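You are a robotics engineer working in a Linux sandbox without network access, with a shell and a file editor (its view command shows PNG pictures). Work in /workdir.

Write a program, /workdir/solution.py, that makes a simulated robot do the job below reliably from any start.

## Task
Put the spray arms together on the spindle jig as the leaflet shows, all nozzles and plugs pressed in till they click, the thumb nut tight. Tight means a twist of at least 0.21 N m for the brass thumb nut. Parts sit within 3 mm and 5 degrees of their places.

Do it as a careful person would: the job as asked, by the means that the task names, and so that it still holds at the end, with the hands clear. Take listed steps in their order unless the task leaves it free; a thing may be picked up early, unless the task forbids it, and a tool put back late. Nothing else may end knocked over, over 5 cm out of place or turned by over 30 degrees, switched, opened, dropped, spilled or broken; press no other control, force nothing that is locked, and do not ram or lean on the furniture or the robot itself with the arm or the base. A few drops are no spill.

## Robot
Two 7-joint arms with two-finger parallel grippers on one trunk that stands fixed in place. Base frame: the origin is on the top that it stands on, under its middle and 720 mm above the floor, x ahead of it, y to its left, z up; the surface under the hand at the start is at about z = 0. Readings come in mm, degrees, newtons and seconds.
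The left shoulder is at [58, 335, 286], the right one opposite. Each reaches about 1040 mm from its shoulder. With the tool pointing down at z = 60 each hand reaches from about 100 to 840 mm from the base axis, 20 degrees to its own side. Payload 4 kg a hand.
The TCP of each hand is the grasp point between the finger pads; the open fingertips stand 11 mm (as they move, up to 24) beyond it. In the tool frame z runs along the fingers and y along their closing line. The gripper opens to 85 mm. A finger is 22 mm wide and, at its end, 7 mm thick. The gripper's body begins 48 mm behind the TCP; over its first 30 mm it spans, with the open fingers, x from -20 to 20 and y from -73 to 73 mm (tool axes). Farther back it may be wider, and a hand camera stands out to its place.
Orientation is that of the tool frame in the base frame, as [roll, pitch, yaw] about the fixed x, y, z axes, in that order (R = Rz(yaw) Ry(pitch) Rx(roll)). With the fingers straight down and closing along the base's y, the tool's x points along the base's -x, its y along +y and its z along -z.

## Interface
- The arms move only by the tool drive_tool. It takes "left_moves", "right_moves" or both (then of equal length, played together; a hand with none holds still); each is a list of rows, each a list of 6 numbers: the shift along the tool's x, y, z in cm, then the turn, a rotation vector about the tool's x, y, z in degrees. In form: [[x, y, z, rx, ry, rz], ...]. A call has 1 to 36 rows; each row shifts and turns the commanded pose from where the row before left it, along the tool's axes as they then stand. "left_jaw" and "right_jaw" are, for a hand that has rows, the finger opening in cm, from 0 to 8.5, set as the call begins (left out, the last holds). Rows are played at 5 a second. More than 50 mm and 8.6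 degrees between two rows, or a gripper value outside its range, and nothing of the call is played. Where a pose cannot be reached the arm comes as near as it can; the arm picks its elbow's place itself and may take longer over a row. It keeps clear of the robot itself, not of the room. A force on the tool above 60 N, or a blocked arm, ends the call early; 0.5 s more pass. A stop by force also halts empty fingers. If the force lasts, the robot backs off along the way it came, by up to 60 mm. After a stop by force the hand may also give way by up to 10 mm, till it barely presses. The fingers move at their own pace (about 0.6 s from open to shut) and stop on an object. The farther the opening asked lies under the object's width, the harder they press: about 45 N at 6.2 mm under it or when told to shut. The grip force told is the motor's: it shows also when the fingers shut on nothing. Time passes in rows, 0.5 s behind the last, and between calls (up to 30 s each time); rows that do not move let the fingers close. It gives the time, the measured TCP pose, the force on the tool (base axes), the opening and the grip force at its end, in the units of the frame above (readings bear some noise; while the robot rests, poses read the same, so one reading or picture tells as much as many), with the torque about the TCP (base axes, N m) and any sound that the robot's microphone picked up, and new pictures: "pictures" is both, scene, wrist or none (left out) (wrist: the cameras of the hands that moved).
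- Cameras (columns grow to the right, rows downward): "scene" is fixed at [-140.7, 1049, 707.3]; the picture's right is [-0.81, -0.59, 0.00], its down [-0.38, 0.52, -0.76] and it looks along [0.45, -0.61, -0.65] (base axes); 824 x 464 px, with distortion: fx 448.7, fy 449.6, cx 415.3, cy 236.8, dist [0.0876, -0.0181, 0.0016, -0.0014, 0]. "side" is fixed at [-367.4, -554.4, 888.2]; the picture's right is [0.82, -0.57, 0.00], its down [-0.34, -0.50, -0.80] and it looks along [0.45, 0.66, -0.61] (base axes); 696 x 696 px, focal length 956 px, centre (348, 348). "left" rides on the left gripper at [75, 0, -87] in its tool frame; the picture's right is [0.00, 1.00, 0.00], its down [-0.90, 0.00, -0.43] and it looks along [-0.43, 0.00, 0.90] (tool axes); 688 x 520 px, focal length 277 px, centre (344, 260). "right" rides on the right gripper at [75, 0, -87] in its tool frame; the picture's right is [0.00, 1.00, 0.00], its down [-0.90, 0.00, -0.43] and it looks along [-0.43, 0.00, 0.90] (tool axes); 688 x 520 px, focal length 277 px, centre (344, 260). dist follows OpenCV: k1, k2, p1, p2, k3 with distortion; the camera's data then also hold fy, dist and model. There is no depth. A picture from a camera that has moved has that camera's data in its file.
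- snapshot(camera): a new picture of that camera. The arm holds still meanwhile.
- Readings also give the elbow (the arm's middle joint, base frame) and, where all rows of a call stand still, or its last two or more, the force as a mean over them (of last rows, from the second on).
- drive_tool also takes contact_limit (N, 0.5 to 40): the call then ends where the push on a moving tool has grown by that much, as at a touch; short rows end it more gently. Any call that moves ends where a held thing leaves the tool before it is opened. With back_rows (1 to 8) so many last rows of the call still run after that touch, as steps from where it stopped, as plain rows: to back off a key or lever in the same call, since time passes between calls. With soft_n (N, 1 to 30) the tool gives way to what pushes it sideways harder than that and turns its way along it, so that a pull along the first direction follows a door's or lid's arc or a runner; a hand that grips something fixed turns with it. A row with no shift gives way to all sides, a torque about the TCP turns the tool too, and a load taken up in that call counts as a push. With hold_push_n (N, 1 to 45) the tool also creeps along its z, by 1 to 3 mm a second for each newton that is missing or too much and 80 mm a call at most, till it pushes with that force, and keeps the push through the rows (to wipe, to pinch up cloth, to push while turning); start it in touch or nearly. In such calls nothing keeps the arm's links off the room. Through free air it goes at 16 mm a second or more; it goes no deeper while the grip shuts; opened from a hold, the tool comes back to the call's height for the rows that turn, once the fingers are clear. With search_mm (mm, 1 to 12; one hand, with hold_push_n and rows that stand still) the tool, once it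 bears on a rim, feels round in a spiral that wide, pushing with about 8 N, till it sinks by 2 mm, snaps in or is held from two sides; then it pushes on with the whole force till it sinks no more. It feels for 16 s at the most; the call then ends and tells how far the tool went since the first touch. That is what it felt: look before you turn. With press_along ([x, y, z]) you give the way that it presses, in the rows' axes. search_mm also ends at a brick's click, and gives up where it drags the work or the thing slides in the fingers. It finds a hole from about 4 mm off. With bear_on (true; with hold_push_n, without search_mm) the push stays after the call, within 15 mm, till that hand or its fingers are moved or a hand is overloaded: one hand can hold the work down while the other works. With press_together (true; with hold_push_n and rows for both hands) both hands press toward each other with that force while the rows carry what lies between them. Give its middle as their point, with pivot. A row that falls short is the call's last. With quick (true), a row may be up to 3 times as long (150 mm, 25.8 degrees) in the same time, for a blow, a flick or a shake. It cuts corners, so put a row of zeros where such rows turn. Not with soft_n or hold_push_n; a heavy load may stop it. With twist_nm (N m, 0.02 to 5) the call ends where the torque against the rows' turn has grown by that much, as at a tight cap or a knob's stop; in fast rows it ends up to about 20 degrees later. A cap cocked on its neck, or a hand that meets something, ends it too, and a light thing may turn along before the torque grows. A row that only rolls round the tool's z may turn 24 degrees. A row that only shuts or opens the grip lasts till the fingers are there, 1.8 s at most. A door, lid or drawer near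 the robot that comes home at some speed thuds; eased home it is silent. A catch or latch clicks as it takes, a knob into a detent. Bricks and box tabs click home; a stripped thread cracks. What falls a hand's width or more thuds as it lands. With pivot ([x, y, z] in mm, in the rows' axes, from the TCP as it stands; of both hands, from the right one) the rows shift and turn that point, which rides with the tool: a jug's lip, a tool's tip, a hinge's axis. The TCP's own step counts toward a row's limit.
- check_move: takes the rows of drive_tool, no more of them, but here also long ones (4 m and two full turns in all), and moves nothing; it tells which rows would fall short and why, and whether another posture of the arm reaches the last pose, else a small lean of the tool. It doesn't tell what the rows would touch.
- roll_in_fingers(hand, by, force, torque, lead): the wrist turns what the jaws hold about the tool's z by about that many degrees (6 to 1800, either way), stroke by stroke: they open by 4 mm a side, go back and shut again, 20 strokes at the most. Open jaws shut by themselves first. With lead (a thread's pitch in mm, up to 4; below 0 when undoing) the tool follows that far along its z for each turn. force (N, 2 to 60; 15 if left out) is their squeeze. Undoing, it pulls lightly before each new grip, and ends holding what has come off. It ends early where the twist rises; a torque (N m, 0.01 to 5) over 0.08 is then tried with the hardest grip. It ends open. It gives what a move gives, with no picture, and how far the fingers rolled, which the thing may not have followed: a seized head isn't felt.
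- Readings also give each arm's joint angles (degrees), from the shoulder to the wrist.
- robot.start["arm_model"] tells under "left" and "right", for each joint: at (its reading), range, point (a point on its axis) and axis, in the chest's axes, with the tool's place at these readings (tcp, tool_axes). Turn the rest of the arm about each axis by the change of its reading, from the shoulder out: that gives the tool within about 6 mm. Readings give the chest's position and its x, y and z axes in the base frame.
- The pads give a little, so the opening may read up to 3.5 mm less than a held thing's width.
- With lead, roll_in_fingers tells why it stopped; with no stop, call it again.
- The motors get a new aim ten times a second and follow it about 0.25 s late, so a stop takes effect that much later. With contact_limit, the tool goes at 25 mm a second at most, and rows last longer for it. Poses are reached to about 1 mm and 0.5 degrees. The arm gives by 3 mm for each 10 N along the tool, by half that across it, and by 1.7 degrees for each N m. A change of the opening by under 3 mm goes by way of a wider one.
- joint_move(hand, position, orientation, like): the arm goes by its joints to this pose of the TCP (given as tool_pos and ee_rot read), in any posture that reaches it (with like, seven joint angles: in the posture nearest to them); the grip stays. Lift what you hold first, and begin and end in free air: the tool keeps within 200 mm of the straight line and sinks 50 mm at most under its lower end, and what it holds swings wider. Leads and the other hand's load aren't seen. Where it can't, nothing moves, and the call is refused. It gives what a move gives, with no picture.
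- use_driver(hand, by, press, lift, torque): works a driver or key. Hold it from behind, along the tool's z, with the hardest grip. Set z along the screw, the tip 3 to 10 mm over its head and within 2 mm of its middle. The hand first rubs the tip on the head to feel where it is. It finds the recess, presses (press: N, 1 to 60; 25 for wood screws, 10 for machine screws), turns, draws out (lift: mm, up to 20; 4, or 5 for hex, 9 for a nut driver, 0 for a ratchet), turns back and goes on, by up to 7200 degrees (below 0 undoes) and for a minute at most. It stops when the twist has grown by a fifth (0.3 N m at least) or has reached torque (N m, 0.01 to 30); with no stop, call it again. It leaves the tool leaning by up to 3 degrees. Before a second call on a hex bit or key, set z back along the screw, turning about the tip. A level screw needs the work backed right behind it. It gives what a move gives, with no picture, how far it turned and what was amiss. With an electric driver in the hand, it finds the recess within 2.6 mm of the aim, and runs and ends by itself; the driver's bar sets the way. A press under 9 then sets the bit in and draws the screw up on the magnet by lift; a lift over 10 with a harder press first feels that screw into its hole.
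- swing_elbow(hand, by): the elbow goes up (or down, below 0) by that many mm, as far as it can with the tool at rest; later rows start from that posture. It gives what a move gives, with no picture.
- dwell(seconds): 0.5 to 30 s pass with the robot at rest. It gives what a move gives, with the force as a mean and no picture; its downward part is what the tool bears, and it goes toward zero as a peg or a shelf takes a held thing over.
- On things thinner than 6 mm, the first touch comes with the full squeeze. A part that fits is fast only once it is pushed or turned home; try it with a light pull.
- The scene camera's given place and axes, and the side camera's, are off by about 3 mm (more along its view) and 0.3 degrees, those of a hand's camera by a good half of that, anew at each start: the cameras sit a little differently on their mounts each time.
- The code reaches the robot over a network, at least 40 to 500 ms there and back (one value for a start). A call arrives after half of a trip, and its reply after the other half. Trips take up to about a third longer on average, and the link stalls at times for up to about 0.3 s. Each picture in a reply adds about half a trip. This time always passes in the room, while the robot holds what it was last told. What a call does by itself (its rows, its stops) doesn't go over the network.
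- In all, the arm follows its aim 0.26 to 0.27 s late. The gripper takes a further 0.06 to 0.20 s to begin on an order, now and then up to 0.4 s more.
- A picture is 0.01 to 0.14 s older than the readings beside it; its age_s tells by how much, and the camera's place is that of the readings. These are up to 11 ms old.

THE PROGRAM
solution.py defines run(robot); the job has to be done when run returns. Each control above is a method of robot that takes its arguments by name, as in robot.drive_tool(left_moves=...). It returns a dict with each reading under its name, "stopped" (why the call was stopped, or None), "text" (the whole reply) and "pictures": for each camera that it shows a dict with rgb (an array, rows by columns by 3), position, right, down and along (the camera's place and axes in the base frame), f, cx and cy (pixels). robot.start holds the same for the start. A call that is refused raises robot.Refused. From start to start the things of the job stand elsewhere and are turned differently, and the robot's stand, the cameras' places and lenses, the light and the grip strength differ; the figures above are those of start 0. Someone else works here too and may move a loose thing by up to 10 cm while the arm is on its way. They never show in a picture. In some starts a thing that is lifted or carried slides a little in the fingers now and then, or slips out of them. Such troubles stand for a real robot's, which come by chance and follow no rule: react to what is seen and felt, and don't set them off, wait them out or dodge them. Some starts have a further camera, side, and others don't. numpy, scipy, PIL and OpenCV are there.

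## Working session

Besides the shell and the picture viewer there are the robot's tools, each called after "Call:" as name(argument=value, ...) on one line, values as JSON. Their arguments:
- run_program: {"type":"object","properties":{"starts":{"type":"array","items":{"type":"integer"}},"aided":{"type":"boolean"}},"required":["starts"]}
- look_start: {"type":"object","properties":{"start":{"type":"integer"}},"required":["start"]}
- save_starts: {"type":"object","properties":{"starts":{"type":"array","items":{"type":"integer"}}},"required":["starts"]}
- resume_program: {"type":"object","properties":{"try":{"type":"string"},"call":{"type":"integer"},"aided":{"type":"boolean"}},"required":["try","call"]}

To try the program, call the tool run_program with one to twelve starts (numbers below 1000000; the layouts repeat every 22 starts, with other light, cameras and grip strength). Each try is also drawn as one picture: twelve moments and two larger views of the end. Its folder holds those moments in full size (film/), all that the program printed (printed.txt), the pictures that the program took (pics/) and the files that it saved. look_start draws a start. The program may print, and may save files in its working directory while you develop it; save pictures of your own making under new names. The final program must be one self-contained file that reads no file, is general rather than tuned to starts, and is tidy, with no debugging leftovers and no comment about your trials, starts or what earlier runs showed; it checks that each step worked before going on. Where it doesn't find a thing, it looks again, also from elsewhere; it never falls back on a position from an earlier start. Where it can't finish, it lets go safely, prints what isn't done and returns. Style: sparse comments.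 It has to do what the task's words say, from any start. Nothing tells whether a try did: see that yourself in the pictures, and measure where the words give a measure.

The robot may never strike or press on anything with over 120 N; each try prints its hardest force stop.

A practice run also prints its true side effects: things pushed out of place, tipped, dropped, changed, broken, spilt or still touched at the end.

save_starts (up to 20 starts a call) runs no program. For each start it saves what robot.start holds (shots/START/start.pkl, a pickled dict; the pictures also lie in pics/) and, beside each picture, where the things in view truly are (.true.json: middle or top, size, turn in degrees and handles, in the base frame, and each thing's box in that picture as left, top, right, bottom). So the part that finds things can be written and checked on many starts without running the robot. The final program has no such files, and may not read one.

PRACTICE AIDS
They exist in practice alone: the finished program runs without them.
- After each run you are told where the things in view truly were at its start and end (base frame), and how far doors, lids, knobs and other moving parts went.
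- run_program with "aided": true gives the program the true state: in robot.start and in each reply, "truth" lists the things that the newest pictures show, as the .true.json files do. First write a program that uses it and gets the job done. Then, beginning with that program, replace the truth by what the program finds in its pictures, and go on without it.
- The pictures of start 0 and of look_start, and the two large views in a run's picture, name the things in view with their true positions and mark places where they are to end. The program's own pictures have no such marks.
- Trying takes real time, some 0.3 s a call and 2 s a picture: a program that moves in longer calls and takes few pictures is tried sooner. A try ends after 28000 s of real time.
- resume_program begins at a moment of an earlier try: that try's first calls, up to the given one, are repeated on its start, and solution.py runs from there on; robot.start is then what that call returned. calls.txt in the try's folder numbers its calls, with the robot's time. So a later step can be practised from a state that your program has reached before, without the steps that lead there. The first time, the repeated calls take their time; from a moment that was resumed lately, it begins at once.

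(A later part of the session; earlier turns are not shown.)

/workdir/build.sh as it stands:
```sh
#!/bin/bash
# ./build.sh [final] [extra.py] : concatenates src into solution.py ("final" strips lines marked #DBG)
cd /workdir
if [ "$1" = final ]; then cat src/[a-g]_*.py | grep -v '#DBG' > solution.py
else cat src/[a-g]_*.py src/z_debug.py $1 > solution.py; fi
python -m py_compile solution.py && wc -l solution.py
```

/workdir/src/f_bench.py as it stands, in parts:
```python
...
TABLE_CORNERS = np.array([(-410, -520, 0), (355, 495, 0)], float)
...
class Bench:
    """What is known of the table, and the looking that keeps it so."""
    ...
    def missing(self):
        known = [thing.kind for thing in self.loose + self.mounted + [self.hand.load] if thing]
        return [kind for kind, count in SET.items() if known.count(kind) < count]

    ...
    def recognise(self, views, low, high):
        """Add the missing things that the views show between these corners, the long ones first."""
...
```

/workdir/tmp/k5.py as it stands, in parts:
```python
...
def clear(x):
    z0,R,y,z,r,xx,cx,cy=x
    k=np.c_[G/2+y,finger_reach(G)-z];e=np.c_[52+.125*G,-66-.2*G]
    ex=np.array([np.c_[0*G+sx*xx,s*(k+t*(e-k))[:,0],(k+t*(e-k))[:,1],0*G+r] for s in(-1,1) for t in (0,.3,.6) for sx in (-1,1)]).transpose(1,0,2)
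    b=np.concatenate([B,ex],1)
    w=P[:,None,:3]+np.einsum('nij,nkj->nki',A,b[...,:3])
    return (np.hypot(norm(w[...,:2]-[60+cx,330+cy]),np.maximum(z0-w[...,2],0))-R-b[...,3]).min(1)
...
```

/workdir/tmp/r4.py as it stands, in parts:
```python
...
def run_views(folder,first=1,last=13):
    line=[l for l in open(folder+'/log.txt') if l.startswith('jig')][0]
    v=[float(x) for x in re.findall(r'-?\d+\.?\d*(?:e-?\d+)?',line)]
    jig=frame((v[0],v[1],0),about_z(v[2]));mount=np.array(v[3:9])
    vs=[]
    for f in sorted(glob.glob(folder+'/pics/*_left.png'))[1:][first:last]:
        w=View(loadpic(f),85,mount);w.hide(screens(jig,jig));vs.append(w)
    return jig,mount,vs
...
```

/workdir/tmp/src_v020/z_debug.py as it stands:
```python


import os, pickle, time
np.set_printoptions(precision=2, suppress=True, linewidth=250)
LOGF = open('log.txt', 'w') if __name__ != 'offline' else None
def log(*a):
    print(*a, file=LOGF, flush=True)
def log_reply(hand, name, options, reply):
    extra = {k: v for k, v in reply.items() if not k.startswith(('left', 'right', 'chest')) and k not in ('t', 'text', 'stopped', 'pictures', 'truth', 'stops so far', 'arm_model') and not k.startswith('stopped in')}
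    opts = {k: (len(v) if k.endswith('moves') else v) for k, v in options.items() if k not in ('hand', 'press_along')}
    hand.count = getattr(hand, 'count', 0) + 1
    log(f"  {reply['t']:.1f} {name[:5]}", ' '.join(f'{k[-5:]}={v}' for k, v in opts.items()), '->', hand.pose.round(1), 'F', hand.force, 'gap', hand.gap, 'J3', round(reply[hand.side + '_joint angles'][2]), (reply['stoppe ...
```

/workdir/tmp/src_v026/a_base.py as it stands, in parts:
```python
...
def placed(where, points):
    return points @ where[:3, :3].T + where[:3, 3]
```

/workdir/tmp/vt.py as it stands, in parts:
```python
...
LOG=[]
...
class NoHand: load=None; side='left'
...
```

```bash
cd /workdir; sed -n 271,520p src/g_job.py
```

```text
        bench.confirm(thing)
        hand.move(backed(nearest_pose(load, thing.levelled(), pose), max(thing.kind.height, 20) + 2), step=10)
        bench.confirm(thing)
        pose = nearest_pose(load, thing.levelled(), pose)
        hand.move(backed(pose, 5), step=5, contact_limit=4)
        if not hand.stopped:
            hand.close_in(pose, 1.9, step=3, contact_limit=4)
        if hand.point[2] < pose[2] + 2:
            hand.set_gap(load.least - 8)
        bench.loose.remove(thing)
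        if not load.least < hand.gap < load.width + (6 if thing.askew else 2):
            hand.set_gap(load.width + OPENING)
            hand.move(backed(pose, HOVER))
            raise Trouble(f"the {thing.kind.name} could not be gripped")
        foot = placed(np.linalg.inv(hand.where), thing.levelled()[:3, 3])
        log('   held', foot - load.where[:3, 3])  #DBG
        hand.load = Load(thing.kind, frame((foot[0], load.where[1, 3], foot[2]), load.where[:3, :3]), load.width)
        self.tried.pop()
        hand.move(backed(pose, HOVER), step=12)

    def carry(self, places):
        """Bring the load over the best of the places."""
        hand = self.hand
        room, pose, place = self.easiest(hand.load, places)
        if room < 0:
            raise Trouble(f"there is no room to set the {hand.load.kind.name}")
        log('put', hand.load.kind.name, place[:3, 3], 'room', round(room, 1), pose)  #DBG
        self.tried.append(pose)
        hand.travel(raised(pose, lift_over(hand.load.kind, place)), self.bench.blocks())
        measure_load(hand)  #DBG
        return pose, place

    def release(self, lift):
        hand = self.hand
        width, hand.load = hand.load.width, None
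        hand.set_gap(width + OPENING - 2)
        hand.move(backed(hand.pose, max(lift, 35)), step=12)

    def set_down(self, places):
        hand, kind = self.hand, self.hand.load.kind
        pose, place = self.carry(places)
        hand.move(raised(pose, 6), step=5, contact_limit=3)
        if not hand.stopped:
            hand.move(raised(pose, -9), step=1, contact_limit=2)
        self.release(HOVER)
        if (part := Thing(kind, place)).stance == ON_EDGE:
            self.bench.search_near(part.middle)
        else:
            self.bench.loose.append(part)

    def press(self, force, search):
        down = self.hand.axes.T @ -UP
        self.hand.drive([STILL] * 4, hold_push_n=force, search_mm=search, press_along=down.tolist())

    def slide_on(self, pose, lift):
        """Lower the load along the spindle; tells whether it was felt to go all the way."""
        hand, before, aim = self.hand, np.inf, pose[:2]
        hand.move(raised(pose, lift - 8), step=5)
        for _ in range(5):
            hand.move(raised(pose, min(5, hand.point[2] - pose[2] - 1)), step=4, contact_limit=5)
            if not hand.stopped:
                hand.move(raised(pose, -5), step=1.5, contact_limit=4)
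            short = hand.point[2] - pose[2]
            if short < 1.5 or before - 1 < short < 6:
                return short < 1.5
            self.press(9, 4 if short < before - 1 else 7)
            if norm(hand.point[:2] - aim) > 11:
                break
            pose, before = np.r_[hand.point[:2], pose[2:]], short
        hand.move(raised(pose, lift), step=5)
        raise Trouble(f"the {hand.load.kind.name} does not go down the spindle")

    def click_in(self, pose):
        """Feel for the hole and press; tells whether the peg clicked or only went in."""
        hand, stem = self.hand, self.hand.load.kind.stem
        hand.sounds = ""
        for search in (5, 8):
            hand.move(raised(pose, stem + 6), step=5)
            hand.move(raised(pose, -2), step=1.5, contact_limit=3)
            self.press(30, search)
            if "snap" in hand.sounds or hand.point[2] < pose[2] + stem - 4:
                return "snap" in hand.sounds
            hand.move(raised(hand.pose, 8), step=4)
        hand.move(raised(pose, 24))
        raise Trouble(f"the {hand.load.kind.name} did not go into its hole")

    def push_home(self, peg):
        """Press on a peg's head with the shut fingers; tells whether it clicked or was felt to be down."""
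        hand, down = self.hand, False
        for pose in touching(placed(peg.where, UP * peg.kind.height), self.bench.blocks())[:1]:
            if self.touch(pose, peg.kind.stem):
                hand.sounds = ""
                self.press(35, 1)
                down = "snap" in hand.sounds or abs(hand.point[2] - pose[2]) < 2
            log('   pushed', hand.point[2] - pose[2], down)  #DBG
            hand.move(drawn_back(pose, HOVER), step=8)
        return down

    def accept(self, part, views):
        bench, kind, self.tried = self.bench, part.kind, []
        bench.loose = [thing for thing in bench.loose if thing.kind is not kind or norm(thing.middle - part.middle) > 15]
        bench.mounted.append(part)
        if kind in ARMS or kind in HOLES:
            bench.realign(views, self.mounted(HOLES[kind][0])[0] if kind in HOLES else part)

    def mount(self):
        hand, kind = self.hand, self.hand.load.kind
        pose, seat = self.carry(self.seats(kind))
        lift, part = lift_over(kind, seat), Thing(kind, seat)
        felt = self.click_in(pose) if kind in HOLES else self.slide_on(pose, lift)
        log('   seated', (hand.where @ hand.load.where)[:3, 3] - seat[:3, 3], felt)  #DBG
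        self.release(lift)
        views = [hand.look()]
        seen = self.bench.is_seated(views, part)
        if not ((felt or self.push_home(part)) if kind in HOLES else seen or felt and kind not in ARMS):
            raise Trouble(f"the {kind.name} does not sit in its place")
        self.accept(part, views)

    def next_move(self, kind):
        """Mount one part of this kind, or bring it nearer to that."""
        bench = self.bench
        if all(thing.kind is not kind for thing in bench.loose):
            bench.hunt(kind)
        things = [thing for thing in bench.loose if thing.kind is kind]
        if not things:
            self.take_stock(kind)
            raise Trouble(f"the {kind.name} was not found")
        plan = self.plan(things)
        if not plan:
            if kind not in ARMS:
                self.drag_out(things[0])
            raise Trouble(f"there is no room to grip the {kind.name}")
        thing, load, pose, places = plan
        self.pick(thing, load, pose)
        if places:
            self.set_down(places)
        else:
            self.mount()

    def take_stock(self, kind):
        """Measure the jig anew, and accept parts of this kind that turn out to sit in their places."""
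        views = self.bench.follow_jig()
        for part in [Thing(kind, seat) for seat in self.seats(kind)]:
            near = showing(views, kind, part.where)
            if self.bench.is_seated(near, part) and (kind not in HOLES or self.push_home(part)):
                self.accept(part, views)

    def free_hand(self):
        hand, load = self.hand, self.hand.load
        if load and hand.gap < load.least:
            self.release(HOVER)
        elif load:
            self.set_down([place for stance in (1, -1, ON_EDGE, 0) for place in self.bench.open_places(load, stance, hand.point)])

    def recover(self, kind):
        """After a trouble: empty the hand, see how things stand on the jig, and look for what has been lost."""
        spot = self.hand.point
        self.free_hand()
        if norm((spot - self.bench.jig[:3, 3])[:2]) < 160 + kind.length / 2:
            self.take_stock(kind)
        if kind in self.bench.missing():
            self.bench.search_near(spot)

    def fit_parts(self, kind):
        troubles, upset = [], False
        for _ in range(20 + 2 * SET[kind]):
            try:
                if upset:
                    self.recover(kind)
                    upset = False
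                if len(self.mounted(kind)) == SET[kind]:
                    return
                self.next_move(kind)
            except Trouble as trouble:
                log('TROUBLE', trouble); print(trouble)  #DBG
                upset = True
                troubles.append((str(trouble), len(self.bench.mounted)))
                if troubles.count(troubles[-1]) > 5:
                    raise
        raise Trouble(f"the {kind.name} keeps giving trouble")

    def roll(self, by, torque):
        reply = self.hand.call("roll_in_fingers", hand="left", by=float(by), force=20, torque=torque,
                               lead=float(np.sign(by)) * THREAD_PITCH)
        return abs(reply["fingers rolled"]), "torque" in (self.hand.stopped or "")

    def screw_down(self, nut, torque):
        """Grip the nut and run it down; tells whether it came to a stop at that torque, after its whole travel."""
        hand, rolled = self.hand, 0
        grip = nearest_pose(hold(NUT), nut.where, np.r_[nut.middle, heading(nut.middle - SHOULDER["left"]) - 100, 0, 0])
        hand.travel(raised(grip, 30), self.bench.blocks(), gap=NUT.width + 12)
        hand.move(raised(grip, 12), step=6)
        hand.close_in(grip, step=4, contact_limit=5)
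        travel, stopped = 360 * (nut.where[2, 3] - NUT_SEAT) / THREAD_PITCH, False
        while rolled < travel + 400 and not stopped:
            angle, stopped = self.roll(min(1200, travel + 450 - rolled), torque)
            rolled += max(angle, 30)
        if stopped and rolled < travel - 500:
            self.roll(-rolled, torque)
            hand.set_gap(NUT.width + 12)
            stopped = False
        hand.move(raised(hand.pose, 40))
        return stopped

    def tighten(self):
        hand, nut = self.hand, self.mounted(NUT)[0]
        for torque in (0.3, 0.3, 0.27, 0.24):
            self.tight = self.screw_down(nut, torque)
            views, seated = [hand.look()], Thing(NUT, frame(at_height(nut.middle, NUT_SEAT)))
            if self.bench.is_seated(views, seated):
                nut.where = seated.where
            if self.tight:
                return
        raise Trouble("the thumb nut does not come tight")

    def assemble(self):
        bench = self.bench
        self.other.travel(PARKED, bench.blocks() + self.hand.blocks())
        bench.parked = self.other.blocks()
        bench.survey(bench.find_jig())
        for kind in STEPS:
            self.fit_parts(kind)
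        self.tighten()

    def withdraw(self):
        self.free_hand()
        self.hand.travel(raised(self.hand.pose, max(230 - self.hand.point[2], 0)), self.bench.blocks())

    def left_to_do(self):
        steps = [f"fit {count} x {kind.name}" for kind in STEPS if (count := SET[kind] - len(self.mounted(kind)))]
        return steps + ["tighten the thumb nut"] * (not self.tight)


def run(robot):
    job = Job(robot)
    for stage in (job.assemble, job.withdraw):
        try:
            stage()
        except Trouble as trouble:
            print(f"Stopped: {trouble}.")
    steps = job.left_to_do()
    print(f"Not done: {', '.join(steps)}." if steps else "The spray arms are assembled and the thumb nut is tight.")
```

```bash
cd /workdir/tmp; cat vt.py; cat p1.py; cat r4.py; ls ../runs | tail -40
```

```text
import sys,glob,json,time,pickle
exec(''.join(open(f'/workdir/src/{n}.py').read() for n in ('a_base','b_parts','c_vision','d_plan','e_hand','f_bench','g_job')))
LOG=[]
def log(*a): LOG.append(a)
class NoHand: load=None; side='left'
from u import loadpic,grid,save,zoom
np.set_printoptions(precision=2,suppress=True,linewidth=200)
def truth(s):
    T={}
    for f in glob.glob(f'/workdir/shots/{s%22}/pics/*.true.json'):
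        for t in json.load(open(f))['things']: T[(t['name'],)+tuple(t['centre'])]=t
    return list(T.values())
def draw(view,items,S=1):
    im=np.ascontiguousarray(cv2.resize(np.uint8(np.clip(view.image,0,255)),None,fx=S,fy=S,interpolation=cv2.INTER_CUBIC))
    for kind,where in items:
        p,_=contours(view,kind,where)
        for x,y in (view.pixels(p)+.5)*S-.5: cv2.circle(im,(int(x*16),int(y*16)),8,(255,0,255),-1,cv2.LINE_AA,4)
    return im
def survey(s,run='017'):
    jig,mount=pickle.load(open(f'/workdir/runs/{run}_start{s}/jig.pkl','rb'))
    vs=[]
    for f in sorted(glob.glob(f'/workdir/runs/{run}_start{s}/pics/*_left.png'))[-12:]:
        v=View(loadpic(f),85,mount)
        v.hide(screens(jig,jig))
        vs.append(v)
    return jig,vs
STARTS=(30,32,34,35,36,37,38,39,40,41,42,43)
from vt import *
L=pickle.load(open('/workdir/tmp/layouts22.pkl','rb'))
K={(k.name,k.length):k for k in SET}
def job(jig,things):
    j=Job.__new__(Job);j.tried=[];j.hand=NoHand();j.hand.pose=np.array([400,50,270,-210,-12.,0]);b=j.bench=Bench(j.hand);b.jig=b.station=jig;b.loose=things;b.search_near=lambda *a:None
    return j,b
def dry(jig,things,paths=True):
    j,b=job(jig,things)
    out=[]
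    for kind in STEPS:
        for _ in range(SET[kind]):
          for rep in range(3):
            ts=[t for t in b.loose if t.kind is kind]
            if not ts:
                b.mounted.append(Thing(kind,j.seats(kind)[0]));break
            LOG.clear()
            try: thing,load,pose,places=j.plan(ts)
            except ValueError as e:
                out.append(f'!!{kind.name} {ts[0].middle.round()}');b.mounted.append(Thing(kind,j.seats(kind)[0]));break
            room=LOG[-1][4];note=' RELAY'*bool(places)
            if paths and find_path('left',j.hand.pose,backed(pose,HOVER),hand_balls(load.width+OPENING),b.blocks()) is None: note+=' NOPATH1'
            j.hand.pose=backed(pose,HOVER);b.loose.remove(thing)
            r2,p2,seat=j.easiest(load,places or j.seats(kind));lift=lift_over(kind,seat)
            if paths and find_path('left',j.hand.pose,raised(p2,lift),np.r_[hand_balls(load.width),thing_balls(load)],b.blocks()) is None: note+=' NOPATH2'
            j.hand.pose=raised(p2,max(lift,35))
            if room<5 or note: out.append(f'{kind.name.replace(" ","")[:7]}{thing.middle[:2].round()} t{pose[4]:.0f} r{room:.1f}{note}')
            if places: b.loose.append(Thing(kind,seat))
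            else: b.mounted.append(Thing(kind,seat));break
    return out
if __name__=='__main__':
  for s in sorted(L)[int(sys.argv[1])::2]:
    jig,ts=L[s]
    t0=time.time();o=dry(jig,[Thing(K[n,l],w) for n,l,w in ts]);print(s,round(time.time()-t0),'; '.join(o),flush=True)
from vt import *
import re
L={s%22:v for s,v in pickle.load(open('layouts.pkl','rb')).items()}
def run_views(folder,first=1,last=13):
    line=[l for l in open(folder+'/log.txt') if l.startswith('jig')][0]
    v=[float(x) for x in re.findall(r'-?\d+\.?\d*(?:e-?\d+)?',line)]
    jig=frame((v[0],v[1],0),about_z(v[2]));mount=np.array(v[3:9])
    vs=[]
    for f in sorted(glob.glob(folder+'/pics/*_left.png'))[1:][first:last]:
        w=View(loadpic(f),85,mount);w.hide(screens(jig,jig));vs.append(w)
    return jig,mount,vs
if __name__=='__main__':
  for s in (0,1,2,3,4,5,6,7,9,11):
    jig,mount,vs=run_views(f'/workdir/runs/020_start{s}')
    b=Bench(NoHand());b.jig=jig;LOG.clear();t0=time.time()
    b.recognise(vs,*placed(jig,TABLE_CORNERS)[:,:2])
    print(s,round(time.time()-t0),'missing',[k.name for k in b.missing()],flush=True)
    L[s]=(jig,[(x.kind.name,x.kind.length,x.where) for x in b.loose])
  pickle.dump(L,open('layouts22.pkl','wb'))
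022_start0
022_start10
022_start14
022_start15
022_start16
022_start17
022_start18
022_start19
022_start2
022_start20
022_start4
022_start7
023_start4
024_start4
025_start1
025_start12
025_start13
025_start16
025_start17
025_start21
025_start3
025_start4
025_start5
025_start7
025_start8
025_start9
026_start1
026_start12
026_start13
026_start16
026_start17
026_start21
026_start3
026_start4
026_start5
026_start7
026_start8
026_start9
027_start21
028_start21
```

```bash
cd /workdir/tmp; cat t8.py; cat d26.py; cat x_drop.py; cat c3.py
```

```text
from p1 import *
from d25 import ARMS as DROPS, views as dviews
import vt
ARMS=(WASH_ARM,RINSE_ARM)
for d in DROPS[int(sys.argv[1])::2]:
    kind=WASH_ARM if 'wash' in d['name'] else RINSE_ARM
    s=int(re.search(r'start(\d+)',d['folder'])[1]) if (re:=__import__('re')) else 0
    jig,ts=L[s];j,b=job(d['jig'],[Thing(K[n,l],w) for n,l,w in ts])
    for k in STEPS[:STEPS.index(kind)]:
        for _ in range(SET[k]): b.mounted.append(Thing(k,j.seats(k)[0]))
        b.loose=[x for x in b.loose if x.kind is not k]
    b.loose=[x for x in b.loose if x.kind is not kind]
    b.missing=lambda: [kind] if all(t.kind is not kind for t in b.loose) else []
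    t0=time.time();c=d['at'][:2];b.recognise(dviews(d),c-210,c+210)
    t=[x for x in b.loose if x.kind is kind]
    print(d['folder'][-7:],d['name'],d['truth'],round(time.time()-t0),end=' ')
    if not t: print('NOT FOUND',[(h.middle) for h in b.hints][:1]);continue
    t=t[0];print(t.middle.round(),t.stance,t.askew,LOG[-1][3] if LOG else '',end=' | ')
    j.hand.pose=np.r_[c,250,heading(c-SHOULDER['left'][:2])+180,0,0]
    for rep in range(5):
        LOG.clear();t0=time.time()
        try: thing,load,pose,places=j.plan([t])
        except ValueError as e: print('NO ROOM');break
        note=''
        if find_path('left',j.hand.pose,backed(pose,HOVER),hand_balls(load.width+OPENING),b.blocks()) is None: note+=' NOPATH1'
        j.hand.pose=backed(pose,HOVER);b.loose.remove(thing)
        r2,p2,seat=j.easiest(load,places or j.seats(kind));lift=lift_over(kind,seat)
        if find_path('left',j.hand.pose,raised(p2,lift),np.r_[hand_balls(load.width),thing_balls(load)],b.blocks()) is None: note+=' NOPATH2'
        j.hand.pose=backed(p2,max(lift,35))
        t=Thing(kind,seat);print(f'r{LOG[-1][4]} z{pose[2]:.0f} t{pose[4]:.0f}>{p2[4]:.0f} {t.middle.round()} s{t.stance} {time.time()-t0:.0f}s{note}',end='; ')
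        if not places: print('done',flush=True);break
        b.loose.append(t)
from d25 import *
D26=[d for f in sorted(glob.glob('/workdir/runs/026_*')) for d in drops(f) if 'arm' in d['name']]
if __name__=='__main__':
    for i,d in enumerate(D26): print(i,d['folder'][-7:],d['name'],d['truth'],len(d['pics']))
    ims=[]
    for d in D26:
        if d['truth'] and 40<d['truth'][0][1]<100:
            ims.append(np.hstack([cv2.resize(loadpic(f)['rgb'][:400,44:644],(450,300),interpolation=cv2.INTER_AREA) for f,g in d['pics'][2:5]]))
    cv2.imwrite('a.png',np.vstack(ims)[...,::-1])

DROP_KINDS = {kind: 1.0 if kind in ARMS else 0.3 if kind in HOLES else 0.7 for kind in STEPS}
plain_follow, plain_carry, plain_look = Hand.follow, Job.carry, Hand.look
def follow(self, poses, **options):
    share = getattr(self, 'drop_at', None)
    if share is None or not self.load:
        return plain_follow(self, poses, **options)
    self.drop_at = None
    k = max(1, int(share * len(poses)))
    if share < 1: k = max(1, k - 2)
    plain_follow(self, poses[:k], **options)
    width = self.load.width
    log('FORCED DROP', self.load.kind.name, round(share, 2), self.pose)
    self.watch = self.load.kind.name
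    plain_follow(self, poses[k:k + 3] if k < len(poses) else poses[-1:], gap=width + 4)
    self.set_gap(width - 12)
    self.watch = None
def carry(self, places):
    rng = self.__dict__.setdefault('rng', np.random.default_rng(int(abs(self.hand.point).sum() * 10)))
    kind = self.hand.load.kind
    if rng.random() < DROP_KINDS.get(kind, 0):
        DROP_KINDS[kind] *= 0.5 if kind in HOLES else 0.0
        self.hand.drop_at = rng.choice([rng.uniform(0, 1), rng.uniform(0, 1), rng.uniform(0.7, 1), 1])
    return plain_carry(self, places)
def look(self):
    view = plain_look(self)
    if getattr(self, 'watch', None):
        seen = [(t['centre'], t.get('tilt')) for t in self.truth or [] if t['name'] == self.watch and (t.get('tilt') or 0) > 3 or t['name'] == self.watch and norm(np.array(t['centre'])[:2] - self.point[:2]) < 200 and self.watch not in ('wash nozzle',)]
        if seen and seen != getattr(self, 'seen', None): log('   TRUTH', self.watch, seen)
        self.seen = seen
    return view
Hand.follow, Job.carry, Hand.look = follow, carry, look
import glob,re,numpy as np,collections
np.set_printoptions(precision=2,suppress=True,linewidth=200)
import sys
D=collections.defaultdict(list);S=collections.defaultdict(list);A=[];H=collections.Counter()
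for f in sorted(glob.glob(f'/workdir/runs/{sys.argv[1]}_*/log.txt')):
    r=[]
    for l in open(f):
        m=re.match(r'\s+inspect ([a-z ]+) \[(.*?)\] (\S+)',l)
        if m: D[m[1]].append(list(map(float,m[2].split()))+[float(m[3])]);S[m[1]].append(seated)
        m=re.match(r'\s+seated \[(.*?)\]',l)
        if m: seated=list(map(float,m[1].split()))
        m=re.match(r'\s+arm \[(.*?)\] (\S+) (\S+)',l)
        if m: A.append([float(m[2]),float(m[3])])
        m=re.search(r"'heard': (.*?)[,}]",l)
        if m: H[m[1]]+=1
        m=re.search(r"'fingers rolled': (.*?)[,}]",l)
        if m: r.append(m[1])
    print(f[14:26],r)
for k,v in D.items():
    v=np.array(v);s=np.array(S[k]);print(k,len(v),'z',np.percentile(v[:,2],[0,5,50,95,100]),'like',np.percentile(v[:,3],[0,5,50]),'seated z',np.percentile(s[:,2],[0,5,50,95,100]),'xy',np.hypot(s[:,0],s[:,1]).max().round(1))
print(H)
```

```bash
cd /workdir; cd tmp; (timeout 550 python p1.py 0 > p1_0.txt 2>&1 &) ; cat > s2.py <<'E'
from r4 import *
for s in (1,12,9,3,13,16,17,7,8,4,5,21):
    jig,mount,vs=run_views(f'/workdir/runs/026_start{s}')
    b=Bench(NoHand());b.jig=b.station=jig;LOG.clear();t0=time.time()
    b.recognise(vs,*placed(jig,TABLE_CORNERS)[:,:2])
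    print(s,round(time.time()-t0),'missing',[k.name for k in b.missing()],[(l[1],l[3],l[4]) for l in LOG if l[0]=='found' and ('arm' in l[1] or l[4]!=1)],flush=True)
E
timeout 560 python s2.py; cat p1_0.txt
```

```text
1 44 missing [] [('wash arm', np.float64(0.74), 1), ('rinse arm', np.float64(0.71), 1)]
12 43 missing [] [('rinse arm', np.float64(0.78), 1), ('wash arm', np.float64(0.77), 1)]
9 38 missing [] [('rinse arm', np.float64(0.77), 1), ('wash arm', np.float64(0.65), 1)]
3 52 missing [] [('rinse arm', np.float64(0.75), 1), ('wash arm', np.float64(0.65), 1)]
13 40 missing [] [('rinse arm', np.float64(0.79), 1), ('wash arm', np.float64(0.74), 1)]
16 34 missing [] [('rinse arm', np.float64(0.86), 1), ('wash arm', np.float64(0.74), 1)]
17 37 missing [] [('wash arm', np.float64(0.87), 1), ('rinse arm', np.float64(0.86), 1)]
7 42 missing [] [('wash arm', np.float64(0.91), 1), ('rinse arm', np.float64(0.85), 1)]
8 46 missing [] [('rinse arm', np.float64(0.82), 1), ('wash arm', np.float64(0.81), 1)]
4 46 missing [] [('rinse arm', np.float64(0.74), 1), ('wash arm', np.float64(0.72), 1)]
5 40 missing [] [('wash arm', np.float64(0.75), 1), ('rinse arm', np.float64(0.75), 1)]
21 38 missing [] [('wash arm', np.float64(0.87), 1), ('rinse arm', np.float64(0.86), 1)]
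0 10 
2 7 
4 7 
6 8 
8 11 
10 7 
12 7 
14 5 
16 8 smallen[139. 355.] t46 r3.1 RELAY
18 11 
20 13 rinseno[23. 82.] t46 r3.4
```

```bash
cd /workdir; ./build.sh; rm -rf tmp/src_v029; cp -r src tmp/src_v029
```

```text
1683 solution.py
```

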